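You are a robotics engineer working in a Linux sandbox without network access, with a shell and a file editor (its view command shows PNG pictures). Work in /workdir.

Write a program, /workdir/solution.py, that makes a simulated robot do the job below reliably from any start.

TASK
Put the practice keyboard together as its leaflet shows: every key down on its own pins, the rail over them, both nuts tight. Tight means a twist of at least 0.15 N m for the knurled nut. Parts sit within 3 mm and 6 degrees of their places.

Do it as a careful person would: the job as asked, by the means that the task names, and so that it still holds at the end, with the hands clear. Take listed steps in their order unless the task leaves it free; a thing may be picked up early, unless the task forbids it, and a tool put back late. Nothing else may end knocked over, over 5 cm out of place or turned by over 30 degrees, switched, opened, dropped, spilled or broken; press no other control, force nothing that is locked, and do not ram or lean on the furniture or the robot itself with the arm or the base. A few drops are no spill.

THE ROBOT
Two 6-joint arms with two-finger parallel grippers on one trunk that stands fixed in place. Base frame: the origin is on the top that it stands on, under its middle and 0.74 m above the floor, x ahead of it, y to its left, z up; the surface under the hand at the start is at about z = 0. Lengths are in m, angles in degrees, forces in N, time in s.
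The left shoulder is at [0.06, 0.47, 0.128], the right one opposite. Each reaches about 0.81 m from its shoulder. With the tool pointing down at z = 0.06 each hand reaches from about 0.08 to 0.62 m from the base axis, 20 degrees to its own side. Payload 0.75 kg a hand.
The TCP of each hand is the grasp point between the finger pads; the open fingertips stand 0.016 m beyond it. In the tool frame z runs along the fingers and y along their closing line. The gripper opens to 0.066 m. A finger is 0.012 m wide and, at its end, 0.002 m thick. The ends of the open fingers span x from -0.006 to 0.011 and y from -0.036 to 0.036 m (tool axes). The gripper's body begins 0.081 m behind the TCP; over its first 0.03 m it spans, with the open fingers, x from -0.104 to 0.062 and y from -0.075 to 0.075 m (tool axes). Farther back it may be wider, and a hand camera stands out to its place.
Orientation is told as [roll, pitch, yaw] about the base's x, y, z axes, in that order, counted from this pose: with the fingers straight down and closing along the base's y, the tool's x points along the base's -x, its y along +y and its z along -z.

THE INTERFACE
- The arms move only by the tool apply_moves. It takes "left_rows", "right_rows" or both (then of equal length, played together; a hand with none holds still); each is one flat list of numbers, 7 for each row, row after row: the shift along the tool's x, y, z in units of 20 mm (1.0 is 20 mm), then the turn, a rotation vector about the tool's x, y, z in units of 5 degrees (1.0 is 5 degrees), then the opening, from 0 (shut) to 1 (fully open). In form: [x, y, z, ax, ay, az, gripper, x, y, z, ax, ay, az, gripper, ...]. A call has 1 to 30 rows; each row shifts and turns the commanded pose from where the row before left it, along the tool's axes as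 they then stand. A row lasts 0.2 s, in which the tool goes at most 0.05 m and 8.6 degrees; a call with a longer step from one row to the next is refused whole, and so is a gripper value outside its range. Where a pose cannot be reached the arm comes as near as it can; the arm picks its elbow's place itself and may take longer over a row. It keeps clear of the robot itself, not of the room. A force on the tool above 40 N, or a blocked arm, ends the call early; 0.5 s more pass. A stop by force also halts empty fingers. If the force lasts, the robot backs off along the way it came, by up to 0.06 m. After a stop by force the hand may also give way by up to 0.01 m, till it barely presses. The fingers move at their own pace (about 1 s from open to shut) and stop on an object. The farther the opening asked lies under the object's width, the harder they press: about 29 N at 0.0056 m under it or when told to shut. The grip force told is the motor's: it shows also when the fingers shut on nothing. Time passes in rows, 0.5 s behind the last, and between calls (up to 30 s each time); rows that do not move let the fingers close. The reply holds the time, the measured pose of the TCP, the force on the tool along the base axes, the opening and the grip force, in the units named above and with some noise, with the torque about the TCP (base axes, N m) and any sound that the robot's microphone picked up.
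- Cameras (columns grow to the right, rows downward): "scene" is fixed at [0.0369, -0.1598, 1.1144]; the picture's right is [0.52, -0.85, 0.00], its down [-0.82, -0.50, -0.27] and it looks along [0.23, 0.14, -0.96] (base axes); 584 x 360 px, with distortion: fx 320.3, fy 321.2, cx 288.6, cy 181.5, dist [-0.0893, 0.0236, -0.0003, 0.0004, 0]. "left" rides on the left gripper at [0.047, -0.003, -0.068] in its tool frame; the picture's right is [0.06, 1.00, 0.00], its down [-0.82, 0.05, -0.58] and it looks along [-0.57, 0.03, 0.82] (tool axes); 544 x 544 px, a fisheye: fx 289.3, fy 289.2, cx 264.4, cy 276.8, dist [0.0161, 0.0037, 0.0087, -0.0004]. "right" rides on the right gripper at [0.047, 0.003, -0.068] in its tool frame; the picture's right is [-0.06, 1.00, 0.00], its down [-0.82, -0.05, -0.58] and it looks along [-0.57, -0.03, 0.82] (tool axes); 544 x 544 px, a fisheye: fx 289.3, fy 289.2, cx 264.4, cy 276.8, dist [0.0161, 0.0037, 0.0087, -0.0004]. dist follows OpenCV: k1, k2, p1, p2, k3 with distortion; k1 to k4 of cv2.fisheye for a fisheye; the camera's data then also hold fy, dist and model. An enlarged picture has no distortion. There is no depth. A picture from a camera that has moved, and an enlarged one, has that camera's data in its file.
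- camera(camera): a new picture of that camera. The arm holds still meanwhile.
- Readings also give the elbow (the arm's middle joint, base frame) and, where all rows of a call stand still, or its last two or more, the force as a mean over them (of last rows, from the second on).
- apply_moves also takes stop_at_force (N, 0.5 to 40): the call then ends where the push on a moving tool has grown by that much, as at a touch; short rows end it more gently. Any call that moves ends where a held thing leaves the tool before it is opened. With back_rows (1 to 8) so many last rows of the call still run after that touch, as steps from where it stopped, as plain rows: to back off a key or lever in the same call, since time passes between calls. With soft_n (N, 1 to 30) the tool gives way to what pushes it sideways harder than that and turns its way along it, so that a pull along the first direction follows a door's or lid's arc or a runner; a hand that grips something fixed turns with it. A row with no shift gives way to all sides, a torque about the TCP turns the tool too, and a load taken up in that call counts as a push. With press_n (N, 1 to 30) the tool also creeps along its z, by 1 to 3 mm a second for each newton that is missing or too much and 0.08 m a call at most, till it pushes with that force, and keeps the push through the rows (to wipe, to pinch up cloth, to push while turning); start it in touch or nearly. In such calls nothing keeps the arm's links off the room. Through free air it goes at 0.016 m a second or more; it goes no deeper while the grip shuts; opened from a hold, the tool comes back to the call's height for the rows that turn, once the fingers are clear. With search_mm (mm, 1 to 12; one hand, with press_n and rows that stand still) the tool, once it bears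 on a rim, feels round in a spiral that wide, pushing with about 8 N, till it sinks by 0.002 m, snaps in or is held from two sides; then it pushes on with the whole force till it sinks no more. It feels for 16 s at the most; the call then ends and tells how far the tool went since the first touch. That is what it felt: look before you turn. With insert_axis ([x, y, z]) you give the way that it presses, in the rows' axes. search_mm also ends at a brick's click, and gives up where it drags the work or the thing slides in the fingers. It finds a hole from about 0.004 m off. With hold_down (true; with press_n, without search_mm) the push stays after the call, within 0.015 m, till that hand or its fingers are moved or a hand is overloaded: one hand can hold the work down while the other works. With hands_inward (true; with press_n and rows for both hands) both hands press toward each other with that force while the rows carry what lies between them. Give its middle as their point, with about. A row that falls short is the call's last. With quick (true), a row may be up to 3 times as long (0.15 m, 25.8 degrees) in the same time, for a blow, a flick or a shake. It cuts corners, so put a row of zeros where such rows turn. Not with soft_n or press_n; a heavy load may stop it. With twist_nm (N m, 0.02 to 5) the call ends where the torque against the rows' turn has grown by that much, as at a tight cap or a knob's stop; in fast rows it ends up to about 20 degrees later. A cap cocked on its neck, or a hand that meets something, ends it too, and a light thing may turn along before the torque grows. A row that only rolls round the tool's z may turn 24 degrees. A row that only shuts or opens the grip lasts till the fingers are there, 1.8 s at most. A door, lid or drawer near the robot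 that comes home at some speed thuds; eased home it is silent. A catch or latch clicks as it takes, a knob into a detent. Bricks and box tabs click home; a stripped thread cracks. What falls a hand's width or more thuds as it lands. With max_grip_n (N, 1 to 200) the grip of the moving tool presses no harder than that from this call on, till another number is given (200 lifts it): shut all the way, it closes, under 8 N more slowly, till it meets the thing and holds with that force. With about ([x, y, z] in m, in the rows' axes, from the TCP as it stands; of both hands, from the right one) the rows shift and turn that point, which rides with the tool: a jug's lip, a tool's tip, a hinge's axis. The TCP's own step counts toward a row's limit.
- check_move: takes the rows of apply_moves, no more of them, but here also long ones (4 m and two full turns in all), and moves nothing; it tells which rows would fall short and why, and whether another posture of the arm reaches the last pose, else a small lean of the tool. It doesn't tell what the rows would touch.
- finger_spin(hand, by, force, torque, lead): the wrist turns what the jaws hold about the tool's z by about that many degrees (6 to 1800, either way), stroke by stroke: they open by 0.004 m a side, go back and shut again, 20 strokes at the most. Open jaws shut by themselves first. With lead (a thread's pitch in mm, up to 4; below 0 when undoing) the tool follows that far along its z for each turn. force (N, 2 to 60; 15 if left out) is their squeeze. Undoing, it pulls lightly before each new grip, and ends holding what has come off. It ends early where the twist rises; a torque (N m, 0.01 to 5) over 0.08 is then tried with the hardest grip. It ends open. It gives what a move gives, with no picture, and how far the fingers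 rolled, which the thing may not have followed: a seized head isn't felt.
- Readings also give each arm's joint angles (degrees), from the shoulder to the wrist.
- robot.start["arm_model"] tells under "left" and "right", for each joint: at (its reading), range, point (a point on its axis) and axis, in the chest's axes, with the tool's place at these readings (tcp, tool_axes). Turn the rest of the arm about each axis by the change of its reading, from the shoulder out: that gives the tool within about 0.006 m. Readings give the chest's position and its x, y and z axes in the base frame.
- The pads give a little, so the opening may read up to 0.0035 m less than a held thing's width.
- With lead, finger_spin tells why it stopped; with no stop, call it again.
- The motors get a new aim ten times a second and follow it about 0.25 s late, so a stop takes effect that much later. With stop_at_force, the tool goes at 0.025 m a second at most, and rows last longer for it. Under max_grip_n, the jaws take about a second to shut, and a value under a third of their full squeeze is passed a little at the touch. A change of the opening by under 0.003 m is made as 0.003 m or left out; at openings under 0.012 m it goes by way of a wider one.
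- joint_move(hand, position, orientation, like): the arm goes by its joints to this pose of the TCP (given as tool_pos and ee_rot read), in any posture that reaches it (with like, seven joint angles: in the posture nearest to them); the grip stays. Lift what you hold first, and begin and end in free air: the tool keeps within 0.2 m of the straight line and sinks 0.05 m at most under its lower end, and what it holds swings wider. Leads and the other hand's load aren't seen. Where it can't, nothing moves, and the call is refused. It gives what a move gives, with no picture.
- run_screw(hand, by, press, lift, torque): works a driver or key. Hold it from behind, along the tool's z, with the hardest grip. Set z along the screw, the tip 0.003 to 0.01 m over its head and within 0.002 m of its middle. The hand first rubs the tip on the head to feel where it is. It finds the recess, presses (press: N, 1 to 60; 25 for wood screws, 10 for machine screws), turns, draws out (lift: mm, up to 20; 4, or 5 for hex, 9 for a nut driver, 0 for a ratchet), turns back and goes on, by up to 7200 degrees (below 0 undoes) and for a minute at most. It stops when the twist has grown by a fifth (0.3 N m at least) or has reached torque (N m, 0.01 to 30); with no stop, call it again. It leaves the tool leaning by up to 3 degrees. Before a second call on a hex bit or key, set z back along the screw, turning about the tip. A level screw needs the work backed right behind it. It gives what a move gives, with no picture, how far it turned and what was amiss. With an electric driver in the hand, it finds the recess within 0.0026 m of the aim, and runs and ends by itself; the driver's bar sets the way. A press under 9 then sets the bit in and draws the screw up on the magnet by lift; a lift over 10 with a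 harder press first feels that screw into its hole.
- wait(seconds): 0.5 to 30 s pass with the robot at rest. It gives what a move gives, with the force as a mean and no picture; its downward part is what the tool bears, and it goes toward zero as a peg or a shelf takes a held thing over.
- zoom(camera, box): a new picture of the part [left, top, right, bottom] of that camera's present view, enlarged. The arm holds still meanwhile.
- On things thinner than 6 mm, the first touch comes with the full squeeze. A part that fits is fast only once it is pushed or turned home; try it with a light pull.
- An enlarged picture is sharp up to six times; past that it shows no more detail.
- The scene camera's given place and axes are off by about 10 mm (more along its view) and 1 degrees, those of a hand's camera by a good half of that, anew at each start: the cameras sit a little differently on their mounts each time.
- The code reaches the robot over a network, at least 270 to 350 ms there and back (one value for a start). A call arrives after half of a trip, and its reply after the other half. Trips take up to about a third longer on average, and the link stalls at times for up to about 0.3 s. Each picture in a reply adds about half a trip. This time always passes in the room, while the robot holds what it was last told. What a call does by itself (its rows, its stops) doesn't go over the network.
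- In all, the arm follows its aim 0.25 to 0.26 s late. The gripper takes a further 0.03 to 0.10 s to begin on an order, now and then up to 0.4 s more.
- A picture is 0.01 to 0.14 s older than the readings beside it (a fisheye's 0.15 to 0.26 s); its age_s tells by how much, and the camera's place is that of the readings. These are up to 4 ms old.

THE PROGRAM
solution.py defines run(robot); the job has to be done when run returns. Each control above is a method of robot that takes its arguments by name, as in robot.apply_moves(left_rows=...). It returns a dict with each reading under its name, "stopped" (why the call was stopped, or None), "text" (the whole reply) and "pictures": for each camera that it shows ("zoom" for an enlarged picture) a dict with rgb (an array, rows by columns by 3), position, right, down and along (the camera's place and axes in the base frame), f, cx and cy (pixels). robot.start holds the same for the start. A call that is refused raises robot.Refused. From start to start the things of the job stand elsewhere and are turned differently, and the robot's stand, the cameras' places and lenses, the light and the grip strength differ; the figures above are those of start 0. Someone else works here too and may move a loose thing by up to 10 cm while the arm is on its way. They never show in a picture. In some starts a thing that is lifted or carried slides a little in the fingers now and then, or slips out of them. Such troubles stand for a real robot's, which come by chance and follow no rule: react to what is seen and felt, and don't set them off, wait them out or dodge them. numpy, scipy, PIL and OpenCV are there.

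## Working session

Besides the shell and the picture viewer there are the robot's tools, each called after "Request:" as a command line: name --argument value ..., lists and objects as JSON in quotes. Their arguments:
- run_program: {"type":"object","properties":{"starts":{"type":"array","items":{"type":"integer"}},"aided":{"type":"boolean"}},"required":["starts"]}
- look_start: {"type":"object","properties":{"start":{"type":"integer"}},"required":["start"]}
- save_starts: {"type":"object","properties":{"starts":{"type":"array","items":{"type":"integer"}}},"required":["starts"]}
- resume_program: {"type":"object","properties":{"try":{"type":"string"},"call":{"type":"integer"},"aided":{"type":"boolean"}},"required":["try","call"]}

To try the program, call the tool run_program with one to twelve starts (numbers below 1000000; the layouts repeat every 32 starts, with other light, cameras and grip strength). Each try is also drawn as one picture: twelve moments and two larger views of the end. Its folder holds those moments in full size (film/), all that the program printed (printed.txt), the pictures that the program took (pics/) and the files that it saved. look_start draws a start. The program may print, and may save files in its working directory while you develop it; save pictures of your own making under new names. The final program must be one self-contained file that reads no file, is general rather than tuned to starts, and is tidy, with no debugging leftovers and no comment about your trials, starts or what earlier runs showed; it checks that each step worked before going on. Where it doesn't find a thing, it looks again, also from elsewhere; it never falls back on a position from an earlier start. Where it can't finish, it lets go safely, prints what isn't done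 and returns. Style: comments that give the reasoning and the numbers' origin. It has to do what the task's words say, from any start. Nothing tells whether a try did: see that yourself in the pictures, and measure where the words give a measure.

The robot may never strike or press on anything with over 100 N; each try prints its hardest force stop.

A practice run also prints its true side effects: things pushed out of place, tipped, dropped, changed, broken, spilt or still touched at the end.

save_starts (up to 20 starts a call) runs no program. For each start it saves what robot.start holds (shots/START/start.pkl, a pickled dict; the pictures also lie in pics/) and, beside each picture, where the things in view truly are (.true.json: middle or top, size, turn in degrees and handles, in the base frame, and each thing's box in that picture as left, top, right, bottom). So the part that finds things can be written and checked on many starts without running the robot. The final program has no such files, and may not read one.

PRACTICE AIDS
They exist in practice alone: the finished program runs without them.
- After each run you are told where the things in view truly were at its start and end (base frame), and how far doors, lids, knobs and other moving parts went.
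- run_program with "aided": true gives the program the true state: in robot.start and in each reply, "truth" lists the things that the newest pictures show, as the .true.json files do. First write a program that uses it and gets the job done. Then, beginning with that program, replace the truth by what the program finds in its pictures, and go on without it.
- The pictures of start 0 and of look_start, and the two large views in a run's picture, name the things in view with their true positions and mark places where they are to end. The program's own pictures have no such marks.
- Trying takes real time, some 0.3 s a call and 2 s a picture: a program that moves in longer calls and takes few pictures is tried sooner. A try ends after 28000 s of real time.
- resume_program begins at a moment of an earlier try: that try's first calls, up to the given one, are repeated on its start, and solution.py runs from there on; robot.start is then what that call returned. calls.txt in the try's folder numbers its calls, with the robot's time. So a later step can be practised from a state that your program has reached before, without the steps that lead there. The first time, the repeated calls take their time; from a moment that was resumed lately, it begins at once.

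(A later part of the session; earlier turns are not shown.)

```bash
cd /workdir; cat dev/lib.py dev/lay.py dev/show.py dev/mock.py dev/q1.py dev/lg.py; ls runs/019_start32 shots/0 shots/0/pics
```

```text
import glob,pickle,numpy as np,cv2,sys,json,time
def load(*parts):
    g=sys._getframe(1).f_globals
    for p in parts:
        f=glob.glob(f'/workdir/src/{p}*.py')[0]; exec(compile(open(f).read(),f,'exec'),g)
np.set_printoptions(precision=2,suppress=True,linewidth=200)
def tile(ims,cols,out='/workdir/pics/m.png',scale=1):
    ims=[np.clip(i,0,255).astype(np.uint8) for i in ims]; ims=[i if i.ndim==3 else np.dstack([i]*3) for i in ims]
    H=max(i.shape[0] for i in ims); W=max(i.shape[1] for i in ims)
    ims=[cv2.copyMakeBorder(i,0,H-i.shape[0],0,W-i.shape[1],0) for i in ims]
    while len(ims)%cols: ims.append(np.zeros_like(ims[0]))
    im=np.vstack([np.hstack(ims[i:i+cols]) for i in range(0,len(ims),cols)])
    cv2.imwrite(out,cv2.resize(im[...,::-1],None,fx=scale,fy=scale,interpolation=cv2.INTER_AREA if scale<1 else cv2.INTER_CUBIC))
class Fake:
    def __init__(s,n): s.start=pickle.load(open(f'/workdir/shots/{n%32}/start.pkl','rb'))
def overlay(g,view,shape,T,others=(),scale=1.5,reach=1.2):
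    im=cv2.resize(view.rgb,None,fx=scale,fy=scale,interpolation=cv2.INTER_CUBIC).clip(0,255).astype(np.uint8)
    e=g['find_edges'](view,shape,T,list(others),reach)
    if e is None: return im
    P,u,n,sc,off,score=e; w=(score*np.exp(-0.5*(off/np.hypot(0.24*sc,0.6)[:,None])**2)).sum(1)
    for p,k in zip(u,w): cv2.circle(im,tuple(map(int,(p+0.5)*scale)),1,(0,255,255) if k>0.3 else (255,0,255),-1)
    return im
def views(g,path,final=True):
    st=int(path.split('start')[1].split('/')[0]); log=sum((pickle.load(open(f,'rb')) for f in sorted(glob.glob(path+'/log*.pkl'))),[]); out=[]
    A={s:g['Arm'](Fake(st),s) for s in ('left','right')}
    log=[l for l in log if 'pic' in l]
    files=[f for f in sorted(glob.glob(path+'/pics/*.png'),key=lambda f:int(f.split('/')[-1].split('_')[0])) if '/000_' not in f and 'scene' not in f]
    for l,f in zip(log,files):
        if 'rgb' not in l['pic']: l['pic']['rgb']=cv2.imread(f)[...,::-1]
    for l in log:
        if 'rgb' not in l['pic']: l['pic']['rgb']=cv2.imdecode(l['jpg'],1)[...,::-1]
    for s,a in A.items():
        L=[l for l in log if l['side']==s]
        if L: a.errors=L[-1]['errors']
    for l in log:
        a=A[l['side']]; e=a.errors if final else l['errors']
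        a.width=l['width']; v=g['View'](l['pic'],a,l['q']); v.pose,v.tool=a.true_camera(l['q'],e),a.true_tool(l['q'],e); v.tag=l['tag']; v.n=len(out); v.log=l; out.append(v)
    return A,out
def refine(g,make,p0,step,cases,spread=(2,3,3,2,1,1),rounds=3):
    """joint fit of shape parameters and poses; cases = [[view,T,others]]"""
    p=np.array(p0,float); fit,fe,moved,nudge=g['fit'],g['find_edges'],g['moved'],g['nudge']
    for r in range(rounds):
        sh=make(p); Hs=np.diag(1/np.square(np.array(step,float)*6)); b=np.zeros(len(p)); Q=[]
        alt=[make(p+d) for d in np.eye(len(p))*1e-3]
        for c in cases:
            v,T,oth=c; T,q,_=fit(v,sh,T,spread,oth,(3,1.5,1.2)); c[1]=T; Q.append(q)
            e=fe(v,sh,T,oth,2.5 if r==0 else 1.5)
            if e is None: continue
            P,u,n,sc,off,score=e
            idx=[np.flatnonzero((sh.points==x).all(1))[0] for x in P]
            ac=lambda U,X:((v.project(moved(U,X))-u)*n).sum(1)
            J=np.stack([ac(T@nudge(d),P)/0.02 for d in 0.02*np.eye(6)],1)
            K=np.stack([ac(T,a.points[idx])/1e-3 if len(a.points)==len(sh.points) else 0*sc for a in alt],1)
            sg=np.hypot((1.5 if r==0 else 0.7 if r<rounds-1 else 0.4)*sc,0.6); vote=score*np.exp(-0.5*(off/sg[:,None])**2); f=vote.sum(1); w=f/(f+.15)/np.hypot(0.25*sc,0.6)**2/6; m=(vote*off).sum(1)/(f+1e-9)
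            A=J.T@(J*w[:,None])+np.diag(1/np.square(np.array(spread,float))); B=J.T@(K*w[:,None])
            Hs+=K.T@(K*w[:,None])-B.T@np.linalg.solve(A,B); b+=K.T@(w*m)-B.T@np.linalg.solve(A,J.T@(w*m))
        p+=np.linalg.solve(Hs,b); print('q %.2f'%np.mean(Q),p)
    print('sd',np.sqrt(np.diag(np.linalg.inv(Hs)))); return p
def true_pose(g,k):
    n=k['name'].split()[0]; c=np.array(k['centre'])*1000; T=g['flat'](c[0],c[1],k['yaw'])
    if n in g['NOTES']: return n,T@g['shift'](g['PIN_X'][n]-g['HEAD_X'][n],6)
    if n=='sharp': return n,T@g['shift'](0,-20)
    if n=='knurled': return 'nut',T
    if 'bed' in k['name']: return 'bed',T
    if 'rail' in k['name']: return 'rail',T@g['turn']('z',90)
    return None,T
import json,glob,numpy as np,cv2,pickle
def layout(s):
    out=[]
    for f in sorted(glob.glob(f'/workdir/shots/{s}/pics/*.true.json')):
        for k in json.load(open(f))['things']:
            if not any(o['name']==k['name'] and np.linalg.norm(np.array(o['centre'])-k['centre'])<0.003 for o in out): out.append(k)
    return out
if __name__=='__main__':
  col={'red':(0,0,255),'orange':(0,140,255),'yellow':(0,220,220),'green':(0,200,0),'teal':(180,180,0),'blue':(255,80,0),'purple':(200,0,150),'pink':(200,150,255)}
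  for page in range(2):
    tiles=[]
    for s in range(page*16,page*16+16):
        sc=0.36; im=np.full((int(720*sc),int(1350*sc),3),255,np.uint8)
        px=lambda p:(int((600-p[1])*sc),int((700-p[0])*sc))
        for y in (470,-470): cv2.circle(im,px((60,y)),int(575*sc),(200,200,200)); cv2.circle(im,px((60,y)),int(100*sc),(100,100,100))
        cv2.circle(im,px((0,0)),int(50*sc),(100,100,100))
        for k in layout(s):
            c=np.array(k['centre'][:2])*1000; w,l=np.array(k['size'][:2])*500; a=np.radians(k['yaw']); R=np.array([[np.cos(a),-np.sin(a)],[np.sin(a),np.cos(a)]])
            P=np.array([[-w,-l],[w,-l],[w,l],[-w,l]])@R.T+c
            cv2.polylines(im,[np.array([px(p) for p in P])],True,col.get(k['name'].split()[0],(0,0,0)),1)
            if 'key' in k['name'] and 'rail' not in k['name']: cv2.circle(im,px(c+R@[0,-l*0.85]),3,col.get(k['name'].split()[0],(0,0,0)),-1)
        cv2.putText(im,str(s),(3,14),0,0.5,(0,0,0)); im[-1]=0; im[:,-1]=0; tiles.append(im)
    cv2.imwrite(f'pics/lay{page}.png',np.vstack([np.hstack(tiles[i:i+4]) for i in range(0,16,4)]))
  print(set(k['name'] for s in range(32) for k in layout(s)))
import sys; sys.path.insert(0,'dev')
from lib import *
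load(1,2,3,4,5,6,7)
run=glob.glob(f'runs/{sys.argv[1]}')[0]; cols=int(sys.argv[2]); sc=float(sys.argv[3])
A,V=views(globals(),run,final=False); ims=[]
for n in map(int,sys.argv[4:]):
    v=V[n]; im=cv2.resize(v.rgb,None,fx=sc,fy=sc,interpolation=cv2.INTER_CUBIC).clip(0,255).astype(np.uint8)
    F=[(BED if k=='bed' else SHAPES[k],T) for k,T in v.log['fits']]
    for i,(sh,T) in enumerate(F):
        e=find_edges(v,sh,T,[f for f in F if f[0] is not sh],1.2)
        if e is None: continue
        P,u,nn,s,off,score=e; w=(score*np.exp(-0.5*(off/np.hypot(0.24*s,0.6)[:,None])**2)).sum(1)
        for p,k in zip(u,w): cv2.circle(im,tuple(map(int,(p+0.5)*sc)),1,(0,255,255) if k>0.3 else (255,0,255),-1)
    cv2.putText(im,f'{n} {v.tag} {v.arm.side}',(3,16),0,0.6,(255,255,0),2); ims.append(im)
tile(ims,cols)
# kinematic stand-in for the robot, only to catch code errors: python3 dev/mock.py LAYOUT [carry:roll ...] [from=N]
import sys,os; sys.path.insert(0,'/workdir/dev')
from lib import *
from lay import layout
exec(compile(open('/workdir/solution.py').read(),'solution.py','exec'))
N=int(sys.argv[1]); DROP=dict(tuple(map(int,a.split(':'))) for a in sys.argv[2:] if ':' in a); FROM=max([int(a[5:]) for a in sys.argv if a.startswith('from=')]+[0])
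os.makedirs(f'/tmp/mock{N}',exist_ok=True); os.chdir(f'/tmp/mock{N}'); open('log.txt','w')
class Mock:
    class Refused(Exception): pass
    def __init__(s):
        s.start=Fake(N).start; s.t=0; s.T={}; s.w={}; s.held={}; s.carries=0; s.turned={}; s.cache={}
        for side in SIGN:
            a=Arm(s,side); s.T[side]=forward(side,a.q); s.w[side]=66; s.cache[side]=a.picture_shift
        import lib
        L=[list(lib.true_pose(globals(),k)) for k in layout(N)]; s.things=[l for l in L if l[0]]
        s.bed=[T for k,T in s.things if k=='bed'][0]
        if sum(k=='nut' for k,_ in s.things)<2: s.things.append(['nut',flat(560,-450,0)])
        for kind,seats in STEPS[:FROM]:
            th=[t for t in s.things if t[0]==kind and t[1][2,3]<5][0]; th[1]=s.bed@seats[0]
        s.card=(Shape([box('ivory',(0,400),(-210,210),(0,0.5))],step=500),flat(max(515,s.bed[0,3]+170),s.bed[1,3],0))
    def reply(s,stop=None,tq=None):
        r=dict(t=round(s.t,1),stopped=stop,text='')
        for side in SIGN:
            T=s.T[side]; r[side+'_tool_pos']=list(T[:3,3]/1000); r[side+'_ee_rot']=list(Rotation.from_matrix((T@turn('y',180))[:3,:3]).as_euler('xyz',degrees=True))
            r[side+'_opening']=s.w[side]/1000; r[side+'_force']=[0,0,0]; r[side+'_ft_torque']=[0,0,tq or 0]; r[side+'_joint angles']=[0]*7
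        return r
    def joint_move(s,hand,position,orientation,like): return s.reply()
    def on_stud(s,th): return th[0]=='nut' and min(np.hypot(*(moved(s.bed,[x,STUD_Y,0])-th[1][:3,3])[:2]) for x in (-108,108))<4 and th[1][2,3]<67.5
    def apply_moves(s,twist_nm=None,**kw):
        (key,rows),=kw.items(); side=key[:-5]; rows=np.reshape(rows,(-1,7)); assert len(rows)<=30; s.t+=0.9; tq=0
        for r in rows:
            assert np.linalg.norm(r[:3])<=2.5 and (np.linalg.norm(r[3:6])*5<=8.6 or abs(r[:5]).max()<1e-6 and abs(r[5])*5<=24) and 0<=r[6]<=1,r
            s.t+=0.2; s.T[side]=T=s.T[side]@nudge(np.r_[r[:3]*20,r[3:6]*5]); want=66*r[6]
            if side in s.held and want>s.w[side]:
                th,_=s.held.pop(side)
                if not any(h[0] is th for h in s.held.values()): s.land(th)
            if side in s.held:
                th,rel=s.held[side]
                if s.on_stud(th):
                    s.turned[id(th)]=s.turned.get(id(th),0)+r[5]*5
                    if s.turned[id(th)]>2160:
                        tq=0.33
                        if twist_nm: return s.reply('twist',tq)
                else: th[1]=T@rel
                if s.carries in DROP and T[2,3]>110:
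                    roll=DROP.pop(s.carries); sh=SHAPES[th[0]]; s.held.pop(side); s.w[side]=0; rng=np.random.default_rng(0)
                    for i in range(2000):
                        U=flat(*th[1][:2,3]+rng.normal(0,10+i/10,2),yaw_of(th[1])+rng.normal(0,20))@sh.lie(roll)
                        if min((BED if k=='bed' else SHAPES[k]).distance(moved(inv(V)@U,sh.points[::5])).min() for k,V in s.things if V is not th[1])>10: break
                    th[1]=U; return s.reply('the held thing left the tool')
            elif want<1:
                s.w[side]=0
                for th in s.things:
                    if th[0]!='bed':
                        line=moved(inv(th[1])@T,[(0,y,12) for y in np.arange(-20,20,0.2)]); inside=SHAPES[th[0]].distance(line)==0
                        if inside.any(): s.w[side]=min(inside.sum()*0.2-0.8,23.5); s.held[side]=th,inv(T)@th[1]; s.carries+=1
            else: s.w[side]=want
        return s.reply(None,tq)
    def land(s,th):
        for kind,seats in STEPS:
            for seat in seats:
                if kind==th[0] and abs(gap(s.bed@seat,th[1])[[0,1,5]]).max()<3 and th[1][2,3]>15: th[1]=s.bed@seat@shift(z=5*(kind=='nut')); return
        p=Part(th[0]); p.pose=th[1]; th[1]=p.at_rest()
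    def camera(s,camera):
        s.t+=1; C=s.T[camera]@MOUNT[camera]; p=dict(s.start['pictures'][camera]); p.update(position=list((C[:3,3]+s.cache[camera])/1000),right=C[:3,0],down=C[:3,1],along=C[:3,2])
        a=Arm(s,camera); a.width=s.w[camera]; v=a.view(p); px=np.stack(np.meshgrid(np.arange(544.),np.arange(544.)),-1).reshape(-1,2)
        c=v.expect([(BED if k=='bed' else SHAPES[k],T) for k,T in s.things]+[s.card,(TABLE,np.eye(4))],px)[1]
        p['rgb']=cv2.GaussianBlur(np.nan_to_num(c,nan=50).reshape(544,544,3).clip(0,255),(0,0),0.7).astype(np.uint8); return dict(pictures={camera:p})
m=Mock()
if FROM:
    def prepare(self):
        self.bed=m.bed; self.feet=np.array([(m.card[1][0,3],y) for y in np.arange(-210,210,6)+m.bed[1,3]])
        for k,T in m.things:
            if k!='bed': [p for p in self.parts if p.kind==k and p.pose is None][0].pose=T
    Job.prepare=prepare
run(m); builtins.print('t',m.t)
import sys; sys.path.insert(0,'dev')
from lib import *
from lay import layout
load(1,2,3,4,5,6,7,8)
def gs(g):
    R=Rotation.from_matrix((g.pose@turn('y',180))[:3,:3]).as_euler('ZYX',degrees=True); return '%d/%d/%d/%d'%(g.y,*R.round())
for s in map(int,sys.argv[1:]):
    L=[true_pose(globals(),k) for k in layout(s)]; L=[l for l in L if l[0]]
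    t=Table([Arm(Fake(s),x) for x in SIGN],[n for n,T in L if n!='bed']); t.bed=dict(L)['bed']
    for p,(n,T) in zip(t.parts,[l for l in L if l[0]!='bed']): p.pose=T
    t.feet=np.array([(max(490,t.bed[0,3]+150),y) for y in np.arange(-190,200,6)+t.bed[1,3]])
    out=[]; t0=time.time(); nl=0
    for kind,seats in STEPS:
        o=kind[:3]+':'
        for i in range(5):
            C=[p for p in t.loose() if p.kind==kind]
            if not C: o=''; break
            R=ranked((*t.route(p,seats),p) for p in C)
            if not R: o+='FAIL'; break
            c,arm,g,seat,lay,p=R[0]; o+=arm.side[0].upper()+(gs(g) if g.cost>1.4 else '')
            if seat is not None: p.seat=seat; p.pose=t.bed@seat; break
            p.pose=lay; o+='>'; nl+=1
        else: o+='LOOP'
        if kind=='nut':
            st=moved(t.bed,seats[0][:3,3]); o+=str(max((len(r)-abs(pi),7*len(r),pi,a.side[0]) for a in t.arms for pi in (0,-10,10,-20,20,-30,30) if len(r:=t.stroke(a,st,tool_pose((0,0,6),0,pi)@shift(z=-TIP)))>3)[1:])
        if len(o)>5: out.append(o)
    print(s,'%.0fs'%(time.time()-t0),nl,' '.join(out),flush=True)
import sys; sys.path.insert(0,'dev')
from lib import *
load(1,2,3,4,5,6,7)
run=glob.glob(f'runs/{sys.argv[1]}')[0]; L=pickle.load(open(run+'/log.pkl','rb'))
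for n in range(int(sys.argv[2]),int(sys.argv[3])+1):
    l=L[n]; print(n,l['side'],l['t'],'q',l['q'],'tool',forward(l['side'],l['q'])[:3,3],'w %.1f'%l['width'])
print(l['errors'])
runs/019_start32:
calls.txt
film.png
log.pkl
log.txt
printed.txt
solution.py
states.pkl

shots/0:
pics
start.pkl

shots/0/pics:
000_left.json
000_left.png
000_left.true.json
000_right.json
000_right.png
000_right.true.json
000_scene.json
000_scene.png
000_scene.true.json
```

View /workdir/runs/019_start34/film.png

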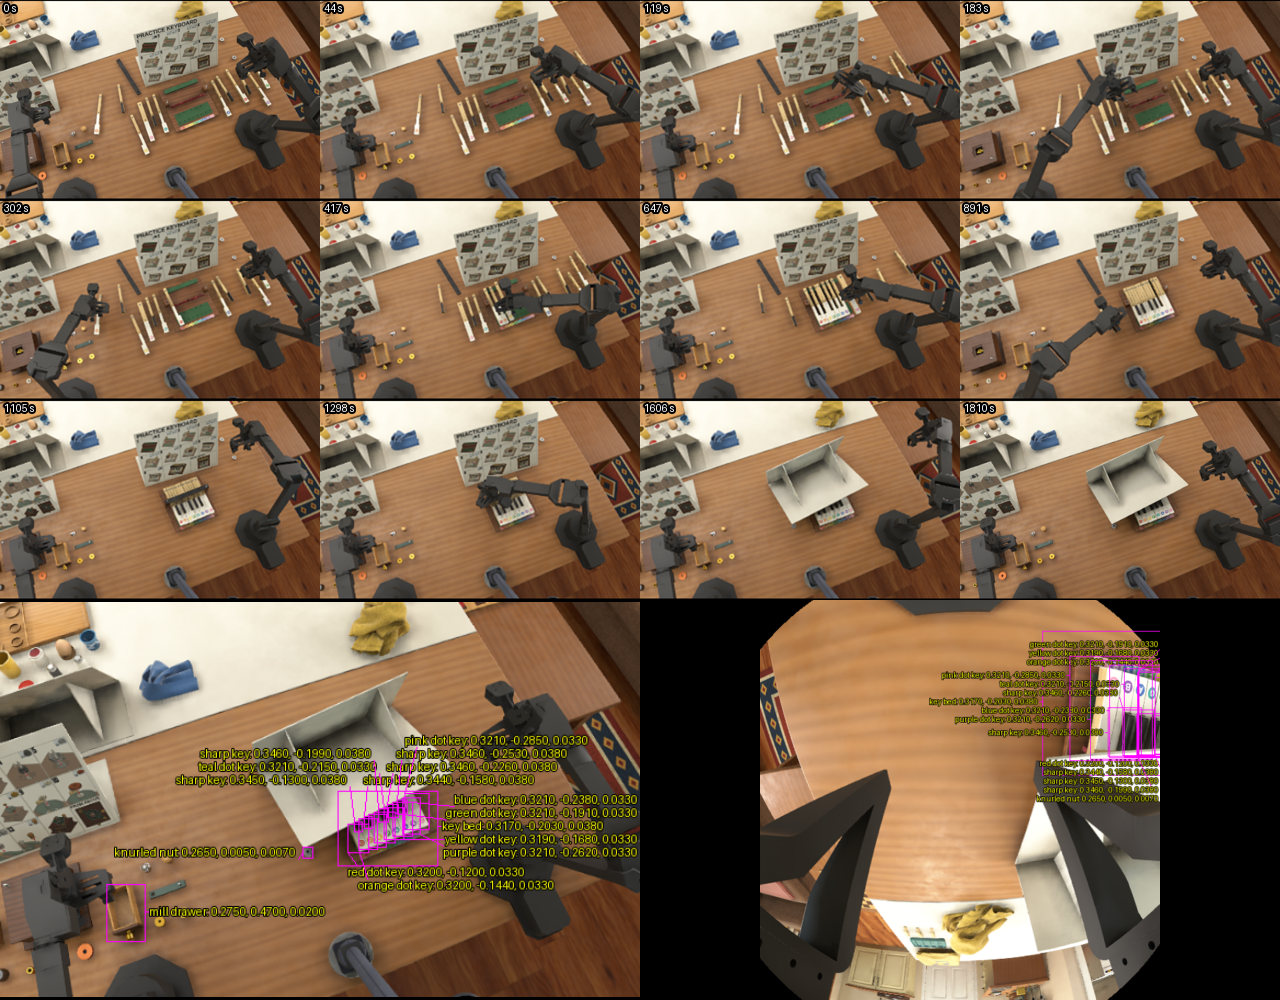

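```bash
cd /workdir; cat runs/019_start32/log.txt | head -120; cat shots/0/pics/000_scene.true.json | head -50
```

```text
cal 18 [0.23 0.34 0.33 0.18 0.15 0.06] [304.17 -20.18] -97.74566648140151
  found blue 2.61 0.93 [ 326.18 -190.21   -1.31] -89 0 err 4
  found red 2.45 0.97 [ 320.21 -293.92   -0.19] 95 0 err 5
  found yellow 2.37 0.91 [306.1  325.07   1.57] -100 0 err 8
  found purple 2.37 0.90 [ 289.29 -387.23   -1.31] -83 0 err 5
  found teal 2.31 0.65 [334.91 155.91   0.65] -86 0 err 6
  found green 2.08 0.73 [ 309.27 -444.45   -0.25] -92 0 err 6
  found orange 1.99 0.59 [317.88 389.68   1.44] -89 0 err 8
  found pink 1.86 0.72 [292.4  260.12   1.29] -81 0 err 7
  found sharp 1.39 0.78 [ 249.48 -240.48   -1.59] -86 0 err 4
  found sharp 1.24 0.70 [ 336.83 -335.69   -1.61] -86 0 err 6
  found sharp 1.16 0.77 [371.57 471.64  -1.24] -105 0 err 11
  found sharp 1.11 0.51 [293.4  204.03   0.11] -88 0 err 6
  found sharp 1.06 0.69 [ 377.65 -496.51    0.68] 101 0 err 6
  found rail 1.39 0.91 [468.84 272.05  -0.7 ] 1 0 err 9
  found nut 1.62 0.99 [ 463.71 -248.59   -1.04] 0 0 err 148
  found nut 1.31 0.91 [ 573.91 -343.14    0.73] 0 0 err 8
red right -18/90/0/0 (array([139.63,  57.01]), -15) t 146.6
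  sight 30 1.00 [-0.32 -0.28 -1.17 -0.38  0.   -0.06] 0.96
  sight 31 1.00 [-0.24  0.02 -0.4  -0.05  0.   -0.02] 0.70
  down -0.5 1.3 1.0
  width 12.2 13
  held 32 1.00 1 [-0.32  1.28  0.17  0.01 -0.02  0.38]
  held 33 0.99 1 [ 0.1  -0.12 -0.04  0.06  0.03 -0.07]
red left -18/90/0/0 goal t 257.2
  sight 34 1.00 [-0.24 -1.92 -0.77 -0.21 -0.    0.12] 0.97
  sight 35 1.00 [ 0.18  0.04 -0.23  0.09 -0.   -0.02] 0.70
  down 0.4 1.5 0.6
  width 12.2 13
  held 36 0.96 1 [-0.28  0.76  0.2   0.02 -0.03  0.21]
  held 37 0.78 3 [ 0.03  0.05  0.28 -0.15 -0.   -0.04]
  bed 37 ['0.75'] [ 0.77 -0.55  0.03  0.04  0.09  0.04]
  held 38 0.86 1 [-0.01  0.   -0.19  0.07 -0.01  0.01]
  bed 38 ['0.64'] [-0.03 -0.12  0.06  0.05  0.1   0.04]
  settled [-0.53 -1.1  26.06] ([0.32, 0.057, 0.061], 0, -98.0)
  held 39 0.91 1 [ 0.01 -0.02 -0.03 -0.09 -0.   -0.02]
  bed 39 ['0.62'] [ 0.13  0.01 -0.03  0.05  0.11 -0.05]
  off [-0.   -0.09 12.48 -0.2  -0.06  0.28] [1.2, 0.3, 1.4] ([0.321, 0.056, 0.048], 0, -98.0)
  bed 40 ['0.67'] [1.93 0.45 0.26 0.15 0.21 0.07]
  SEATED 40 0.99 [-2.59  0.35 -1.67 -0.51 -0.09 -0.02] ([0.321, 0.056, 0.033], 0, -98.0)
orange left -18/90/0/0 goal t 356.8
  sight 41 1.00 [ 0.13 -0.35 -0.54 -0.31  0.   -0.12] 0.97
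  sight 42 0.99 [-0.27  0.12 -0.26  0.   -0.01  0.02] 0.70
  down -0.9 2.1 -0.6
  width 12.2 13
  held 43 0.94 1 [-0.28 -0.09  0.36  0.21 -0.03  0.24]
  held 44 0.82 3 [ 0.    0.08  0.33  0.01 -0.01 -0.03]
  bed 44 ['0.76'] [-2.49 -0.19  0.19 -0.1   0.12 -0.1 ]
  held 45 0.88 1 [-0.01 -0.03 -0.24 -0.07 -0.   -0.01]
  bed 45 ['0.73'] [ 0.26 -0.27 -0.21 -0.05  0.12  0.04]
  settled [-0.63 -0.24 25.66] ([0.317, 0.034, 0.06], 1, -98.0)
  held 46 0.93 1 [ 0.01 -0.01  0.03 -0.16  0.01 -0.04]
  bed 46 ['0.74'] [-0.39  0.23 -0.05  0.02  0.12 -0.01]
  off [-0.06 -0.3  12.5  -0.23  0.14  0.04] [0.4, -2.0, 2.1] ([0.317, 0.033, 0.047], 0, -98.0)
  bed 47 ['0.73'] [ 0.1   0.19  0.15  0.13 -0.12 -0.02]
  SEATED 47 0.99 [ 0.11  0.4  -1.32 -0.49  0.01  0.14] ([0.318, 0.033, 0.033], 0, -98.0)
yellow left -18/90/0/0 goal t 408.9
  sight 48 1.00 [-0.34 -0.59 -0.79 -0.27 -0.    0.03] 0.97
  sight 49 0.98 [-0.03  0.19 -0.06 -0.04 -0.   -0.  ] 0.70
  down 0.5 1.2 1.0
  width 12.2 13
  held 50 0.93 1 [-0.35  0.79  0.36  0.14 -0.02  0.39]
  held 51 0.81 3 [-0.01  0.03  0.21  0.03 -0.   -0.02]
  bed 51 ['0.72'] [ 0.07 -0.13  0.   -0.24  0.16  0.04]
  held 52 0.91 1 [ 0.    0.03 -0.13 -0.05  0.   -0.03]
  bed 52 ['0.75'] [-0.12  0.04 -0.02 -0.19  0.12 -0.  ]
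  settled [ 0.14  0.98 28.42] ([0.315, 0.01, 0.063], 1, -98.0)
  held 53 0.95 1 [ 0.03 -0.03 -0.07 -0.08  0.   -0.09]
  bed 53 ['0.77'] [ 0.22  0.02 -0.16 -0.1   0.08  0.  ]
  off [ 0.02  0.03  9.94 -0.17  0.32 -0.08] [0.9, -1.2, 2.1] ([0.314, 0.01, 0.045], 1, -98.0)
  bed 54 ['0.75'] [ 0.04 -0.11  0.09  0.02 -0.03 -0.06]
  SEATED 54 0.99 [ 0.37 -0.17 -1.21 -0.46 -0.01  0.07] ([0.314, 0.009, 0.033], 0, -98.0)
green right -18/90/0/0 goal t 300.6
  sight 55 0.94 [ 0.57  0.04 -1.01 -0.23  0.01 -0.1 ] 0.96
  sight 56 0.93 [0.03 0.39 0.05 0.05 0.02 0.  ] 0.70
  down -0.5 -0.6 0.2
  width 11.4 12.3
  held 57 0.91 1 [ 0.05  0.92  0.61  0.14  0.03 -0.35]
  held 58 0.84 3 [-0.13 -0.04  0.26 -0.13 -0.    0.08]
  bed 58 ['0.85'] [ 0.07  0.67 -0.37 -0.21  0.05  0.  ]
  held 59 0.90 1 [ 0.02 -0.01 -0.21  0.2   0.03  0.12]
  bed 59 ['0.75'] [ 0.17  0.17 -0.23 -0.18  0.05 -0.06]
  settled [ 1.1   1.63 24.6 ] ([0.312, -0.015, 0.06], 1, -98.0)
  held 60 0.96 1 [-0.09  0.03  0.06 -0.13  0.01  0.13]
  bed 60 ['0.76'] [-0.14 -0.06 -0.14 -0.14 -0.02 -0.06]
  off [0.01 1.1  8.99 0.15 0.02 0.3 ] [-0.5, 1.8, 2.2] ([0.312, -0.014, 0.044], 0, -98.0)
  bed 61 ['0.68'] [-0.34  0.01 -0.35 -0.13 -0.08  0.08]
  SEATED 61 0.93 [-0.51  0.31 -1.68 -0.07  0.02  0.5 ] ([0.311, -0.014, 0.033], 0, -98.0)
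teal left -18/90/-10/0 goal t 465.9
  sight 62 1.00 [-0.57 -0.2  -1.37 -0.21  0.   -0.09] 0.70
  sight 63 1.00 [-0.07 -0.09 -0.21  0.03 -0.01  0.02] 0.70
  down -0.1 -0.4 -0.1
  width 11.4 12.3
  held 64 0.87 1 [-0.19 -0.07  0.39 -0.14 -0.01 -0.04]
  held 65 0.68 3 [-0.05  0.01  0.49  0.17  0.    0.03]
  bed 65 ['0.69'] [ 0.22 -1.04 -0.55 -0.44  0.32  0.15]
  held 66 0.83 3 [ 0.01 -0.07 -0.31 -0.32  0.   -0.01]
  bed 66 ['0.74'] [-0.16 -0.12 -0.64 -0.42  0.3   0.13]
  settled [ 0.77 -3.08 22.82] ([0.304, -0.037, 0.057], 1, -98.0)
  held 67 0.85 3 [-0.27  1.13  1.96  4.79 -0.02  0.82]
  bed 67 ['0.72'] [-0.2   0.21 -0.78 -0.4   0.25  0.04]
  off [-0.19 -0.03  9.55  4.77  0.47  0.21] [0.5, -2.0, 1.9] ([0.306, -0.037, 0.043], 5, -98.0)
  RETRY
  held 68 0.84 3 [ 0.   -0.03  0.15 -0.1   0.02 -0.05]
  bed 68 ['0.73'] [ 0.09 -0.03 -0.45 -0.4   0.26 -0.04]
  settled [-2.56  2.27 22.96] ([0.31, -0.034, 0.057], 2, -97.0)
  held 69 0.81 3 [-0.01  1.67  5.47 11.21 -0.12 -0.09]
  bed 69 ['0.72'] [ 0.2  -0.2  -0.38 -0.38  0.25  0.02]
  off [-1.    3.18 23.55 11.41 -0.35  0.02] [-0.1, 3.0, 14.0] ([0.309, -0.036, 0.057], 11, -98.0)
  RETRY
  held 70 0.91 1 [ 0.06  0.03  0.14 -0.14  0.   -0.13]
  bed 70 ['0.77'] [-0.01  0.58 -0.27 -0.37  0.21 -0.12]
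  settled [ 0.78  0.15 31.83] ([0.308, -0.038, 0.066], 0, -98.0)
  held 71 1.00 1 [ 0.1  -0.01 -0.11  0.11  0.   -0.2 ]
  bed 71 ['0.79'] [-0.02 -0.02 -0.38 -0.37  0.18  0.16]
  off [-0.55 -1.51  4.14 -0.32  0.53  0.03] [3.0, -4.4, 1.1] ([0.306, -0.036, 0.039], 1, -98.0)
  bed 72 ['0.69'] [ 0.14 -0.   -0.19 -0.27  0.03 -0.19]
  SEATED 72 0.99 [-0.57 -0.91 -1.04 -0.16 -0.06  0.42] ([0.306, -0.036, 0.033], 0, -98.0)
blue right -18/90/0/0 goal t 520.6
  sight 73 1.00 [ 0.27  0.34 -1.51 -0.25  0.   -0.14] 0.96
{"time_s": 0.0, "things": [{"name": "key bed", "centre": [0.305, -0.025, 0.038], "size": [0.24, 0.238, 0.075], "yaw": -99.0, "tilt": 0, "foot_top_z": [0.0, 0.075], "box": [239, 139, 334, 230]}, {"name": "red dot key", "centre": [0.324, -0.293, 0.009], "size": [0.022, 0.211, 0.018], "yaw": 94.0, "tilt": 0, "foot_top_z": [0.0, 0.018], "box": [342, 195, 365, 247]}, {"name": "sharp key", "centre": [0.318, 0.201, 0.014], "size": [0.012, 0.16, 0.028], "yaw": -89.0, "tilt": 0, "foot_top_z": [0.0, 0.028], "box": [222, 130, 247, 168]}, {"name": "orange dot key", "centre": [0.32, 0.385, 0.009], "size": [0.022, 0.211, 0.018], "yaw": -90.0, "tilt": 0, "foot_top_z": [0.0, 0.018], "box": [176, 115, 205, 149]}, {"name": "sharp key", "centre": [0.268, -0.243, 0.014], "size": [0.012, 0.16, 0.028], "yaw": -87.0, "tilt": 0, "foot_top_z": [0.0, 0.028], "box": [323, 203, 347, 245]}, {"name": "yellow dot key", "centre": [0.308, 0.327, 0.009], "size": [0.022, 0.211, 0.018], "yaw": -101.0, "tilt": 0, "foot_top_z": [0.0, 0.018], "box": [183, 120, 225, 157]}, {"name": "green dot key", "centre": [0.299, -0.454, 0.009], "size": [0.022, 0.211, 0.018], "yaw": -93.0, "tilt": 0, "foot_top_z": [0.0, 0.018], "box": [374, 221, 408, 276]}, {"name": "sharp key", "centre": [0.354, -0.505, 0.014], "size": [0.012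, 0.16, 0.028], "yaw": 100.0, "tilt": 0, "foot_top_z": [0.0, 0.028], "box": [408, 219, 422, 258]}, {"name": "teal dot key", "centre": [0.333, 0.15, 0.009], "size": [0.022, 0.211, 0.018], "yaw": -87.0, "tilt": 0, "foot_top_z": [0.0, 0.018], "box": [232, 129, 266, 179]}, {"name": "sharp key", "centre": [0.4, 0.46, 0.014], "size": [0.012, 0.16, 0.028], "yaw": -106.0, "tilt": 0, "foot_top_z": [0.0, 0.028], "box": [190, 85, 210, 98]}, {"name": "blue dot key", "centre": [0.32, -0.193, 0.009], "size": [0.022, 0.211, 0.018], "yaw": -90.0, "tilt": 0, "foot_top_z": [0.0, 0.018], "box": [313, 178, 346, 232]}, {"name": "sharp key", "centre": [0.354, -0.339, 0.014], "size": [0.012, 0.16, 0.028], "yaw": -87.0, "tilt": 0, "foot_top_z": [0.0, 0.028], "box": [360, 204, 378, 239]}, {"name": "purple dot key", "centre": [0.28, -0.387, 0.009], "size": [0.022, 0.211, 0.018], "yaw": -84.0, "tilt": 0, "foot_top_z": [0.0, 0.018], "box": [358, 223, 382, 273]}, {"name": "pink dot key", "centre": [0.292, 0.255, 0.009], "size": [0.022, 0.211, 0.018], "yaw": -82.0, "tilt": 0, "foot_top_z": [0.0, 0.018], "box": [203, 121, 236, 174]}, {"name": "key stop rail", "centre": [0.475, 0.265, 0.006], "size": [0.24, 0.022, 0.012], "yaw": -90.0, "tilt": 0, "foot_top_z": [0.0, 0.012]}, {"name": "knurled nut", "centre": [0.571, -0.351, 0.007], "size": [0.025, 0.025, 0.014], "yaw": 68.0, "tilt": 0, "foot_top_z": [0.0, 0.014], "box": [397, 165, 404, 172]}]}
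```

```bash
cd /workdir; grep -n "^nut" runs/019_start32/log.txt | head; awk '/^nut/{f=1} f' runs/019_start32/log.txt | cut -c1-170 | head -62; echo ------; awk '/^pink/{f=1} /^sharp/{f=0} f' runs/019_start42/log.txt | cut -c1-150 | tail -32
```

```text
286:nut right 0/0/-20/0 goal t 1110.4
334:nut right 0/0/0/0 goal t 1256.5
nut right 0/0/-20/0 goal t 1110.4
  sight 144 1.00 [ 0.16 -0.39 -0.35  0.08  0.01  0.01] 
  sight 145 0.99 [ 0.28 -0.08  0.13  0.1  -0.15  0.  ] 
  down 0.6 -0.5 0.4
  width 22.2 23.5
  held 146 0.77 3 [ 0.36  0.13  1.14 -0.11 -0.39  0.  ]
  held 147 0.82 3 [-0.08 -0.   -0.09  0.01 -0.09  0.  ]
  bed 147 ['0.74'] [-0.5  -0.29 -0.59  0.46 -0.31 -0.12]
  held 148 0.75 3 [ 0.73  0.   -0.48 -0.   -0.44  0.  ]
  bed 148 ['0.60'] [ 0.09  0.1  -0.46  0.4  -0.31  0.05]
  settled [ 0.62  0.44 16.41] ([0.571, -0.351, 0.007], 0, 68.0)
   rub 1 [ 1.27  0.44 13.72] [9.1, 14.2, 2.4]
   rub 2 [ 1.7  -0.39 16.61] [7.8, 13.0, 0.8]
   rub 3 [ 3.02 -0.3  13.91] [-7.1, -10.6, -0.7]
   rub 4 [ 3.36 -0.61 13.89] [-6.4, -9.5, -0.1]
   rub 5 [-0.54 -1.15 12.09] [-2.4, -3.4, -4.2]
   rub 6 [ 2.55 -3.9   5.85] [-4.7, -5.2, -7.0]
  held 149 0.70 3 [-0.29  0.03  0.29  0.17 -0.86  0.  ]
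  bed 149 ['0.57'] [ 4.02 -2.42  0.    0.29 -0.26  0.55]
  off [-0.24  0.03  6.09 -0.08 -0.74  0.27] [-4.7, -5.2, -7.0] ([0.571, -0.351, 0.007], 0, 68.0)
  bed 150 ['0.57'] [-0.88  1.96 -1.82  0.02  0.09  0.48]
  SEATED 150 0.84 [-0.14 -0.3   5.8  -0.37 -0.4  -0.48] ([0.571, -0.351, 0.007], 0, 68.0)
tighten left 46 -1.0 t 1175.2
  bed 151 ['0.61'] [ 2.12 -1.55 -0.56 -0.25 -0.22 -0.23]
   grip 22.1 [-1.74 -0.34  2.8 ] ([0.571, -0.351, 0.007], 0, 68.0)
   stroke 1285.1 q6 155 None [0.17, -0.23, 0.01] [-2.15  1.89  2.53] ([0.571, -0.351, 0.007], 0, 68.0)
  bed 152 ['0.60'] [-0.57 -0.63 -0.49 -0.49 -0.11  0.32]
   grip 22.1 [-0.96 -0.12  3.36] ([0.571, -0.351, 0.007], 0, 68.0)
   stroke 1310.4 q6 155 None [0.13, 0.08, 0.01] [-2.3   1.33  3.71] ([0.571, -0.351, 0.007], 0, 68.0)
  bed 153 ['0.58'] [-0.94 -0.63 -0.71 -0.45 -0.07  0.38]
   grip 22.1 [-1.92  0.12  3.89] ([0.571, -0.351, 0.007], 0, 68.0)
   stroke 1332.9 q6 155 None [0.13, 0.05, 0.05] [-1.87  1.91  4.64] ([0.571, -0.351, 0.007], 0, 68.0)
  bed 154 ['0.60'] [-1.26 -0.77 -0.97 -0.55  0.   -0.19]
   grip 22.1 [ 0.04 -0.29  0.23] ([0.571, -0.351, 0.007], 0, 68.0)
   stroke 1355.4 q6 155 None [-0.14, -0.28, 0.01] [-1.23  1.42  4.93] ([0.571, -0.351, 0.007], 0, 68.0)
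  bed 155 ['0.59'] [-0.47 -0.63 -1.03 -0.46  0.11  0.41]
   grip 22.1 [-1.21  0.19  1.78] ([0.571, -0.351, 0.007], 0, 68.0)
   stroke 1378.8 q6 155 None [-0.04, -0.08, -0.02] [-0.42  0.61  4.12] ([0.571, -0.351, 0.007], 0, 68.0)
  bed 156 ['0.61'] [ 0.29  0.13 -0.95 -0.47  0.   -0.06]
   grip 22.1 [-0.9  -0.04  1.61] ([0.571, -0.351, 0.007], 0, 68.0)
   stroke 1404.0 q6 155 None [-0.11, -0.02, 0.01] [-0.12  0.88  3.83] ([0.571, -0.351, 0.007], 0, 68.0)
  bed 157 ['0.61'] [-0.13 -0.04 -0.98 -0.49  0.09 -0.03]
   grip 22.1 [-0.74 -0.05  0.9 ] ([0.571, -0.351, 0.007], 0, 68.0)
   stroke 1424.2 q6 57 stopped in row 4 (left hand): the torque grew by the amount asked; the commanded pose is now the measured one [0.08, 0.11, -0.19] [-0.25  0.46  4.6
  bed 158 ['0.60'] [-0.17 -0.13 -1.1  -0.26  0.19  0.01]
   grip 23.2 [-2.31  0.09  5.54] ([0.571, -0.351, 0.007], 0, 68.0)
   twist [0.   0.19 0.45 0.42]
   stroke 1443.9 q6 -157 None [-0.13, -0.22, 0.42] [-0.77  2.4   0.49] ([0.571, -0.351, 0.007], 0, 68.0)
nut right 0/0/0/0 goal t 1256.5
  sight 159 0.99 [ 0.77  0.3  -0.21 -0.01  0.02  0.01] 
  sight 160 0.99 [ 0.03 -0.12  0.41 -0.   -0.05  0.  ] 
  down 0.0 0.1 0.1
  width 22.1 23.5
  held 161 0.89 1 [ 0.34  0.15 -0.02 -0.05 -0.02  0.  ]
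  held 162 0.68 3 [-0.21  0.02  0.43  0.02 -0.04  0.  ]
  bed 162 ['0.57'] [-1.05 -0.57 -2.37 -0.68  0.18  0.03]
  held 163 0.81 3 [ 0.23  0.02 -0.18 -0.15 -0.38  0.  ]
  bed 163 ['0.40', '0.42'] [-0.03 -0.21 -2.47 -0.7   0.18  0.03]
  settled [ 1.7   0.98 18.83] ([0.322, -0.137, 0.085], 1, -86.0)
   rub 1 [ 0.87 -0.27 13.05] [4.9, 7.3, -0.7]
   rub 2 [ 0.7  -0.4  12.59] [5.8, 8.4, -1.7]
   rub 3 [ 0.21  0.7  13.22] [-0.8, 1.0, -3.8]
------
pink left -18/90/0/0 goal t 520.8
  sight 81 1.00 [-0.38 -0.54 -1.05 -0.05 -0.03 -0.23] 0.94
  sight 82 1.00 [-0.2   0.11 -0.13  0.   -0.02  0.01] 0.94
  down -0.7 -0.0 0.1
  width 21.6 22.4
  held 83 0.98 1 [-0.48  0.33  1.12 -0.07 -0.13 -0.12]
  held 84 0.89 1 [-0.08 -0.1  -0.14  0.04 -0.05 -0.  ]
  bed 84 ['0.76'] [-1.22 -0.69 -2.19 -0.52  0.35  0.07]
  held 85 0.87 1 [-0.04  0.06  0.33 -0.18 -0.02  0.02]
  bed 85 ['0.73'] [ 0.03 -0.2  -2.14 -0.47  0.38  0.09]
  settled [-0.   -0.44 23.82] ([0.189, -0.038, 0.056], 1, -177.0)
  held 86 0.85 3 [ 0.03 -0.09 -0.37  0.23 -0.05  0.03]
  bed 86 ['0.74'] [-0.25  0.21 -2.1  -0.43  0.37  0.02]
  off [ 0.99 -0.25  8.94 -0.15 -0.07 -0.05] [0.0, -1.0, 2.3] ([0.189, -0.038, 0.042], 0, -177.0)
  bed 87 ['0.65'] [ 0.18  0.23 -1.64 -0.34  0.33 -0.15]
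  SEATED 87 0.99 [ 0.89 -1.26  2.96 -1.88 -0.02  1.16] ([0.189, -0.037, 0.036], 2, -176.0)
```

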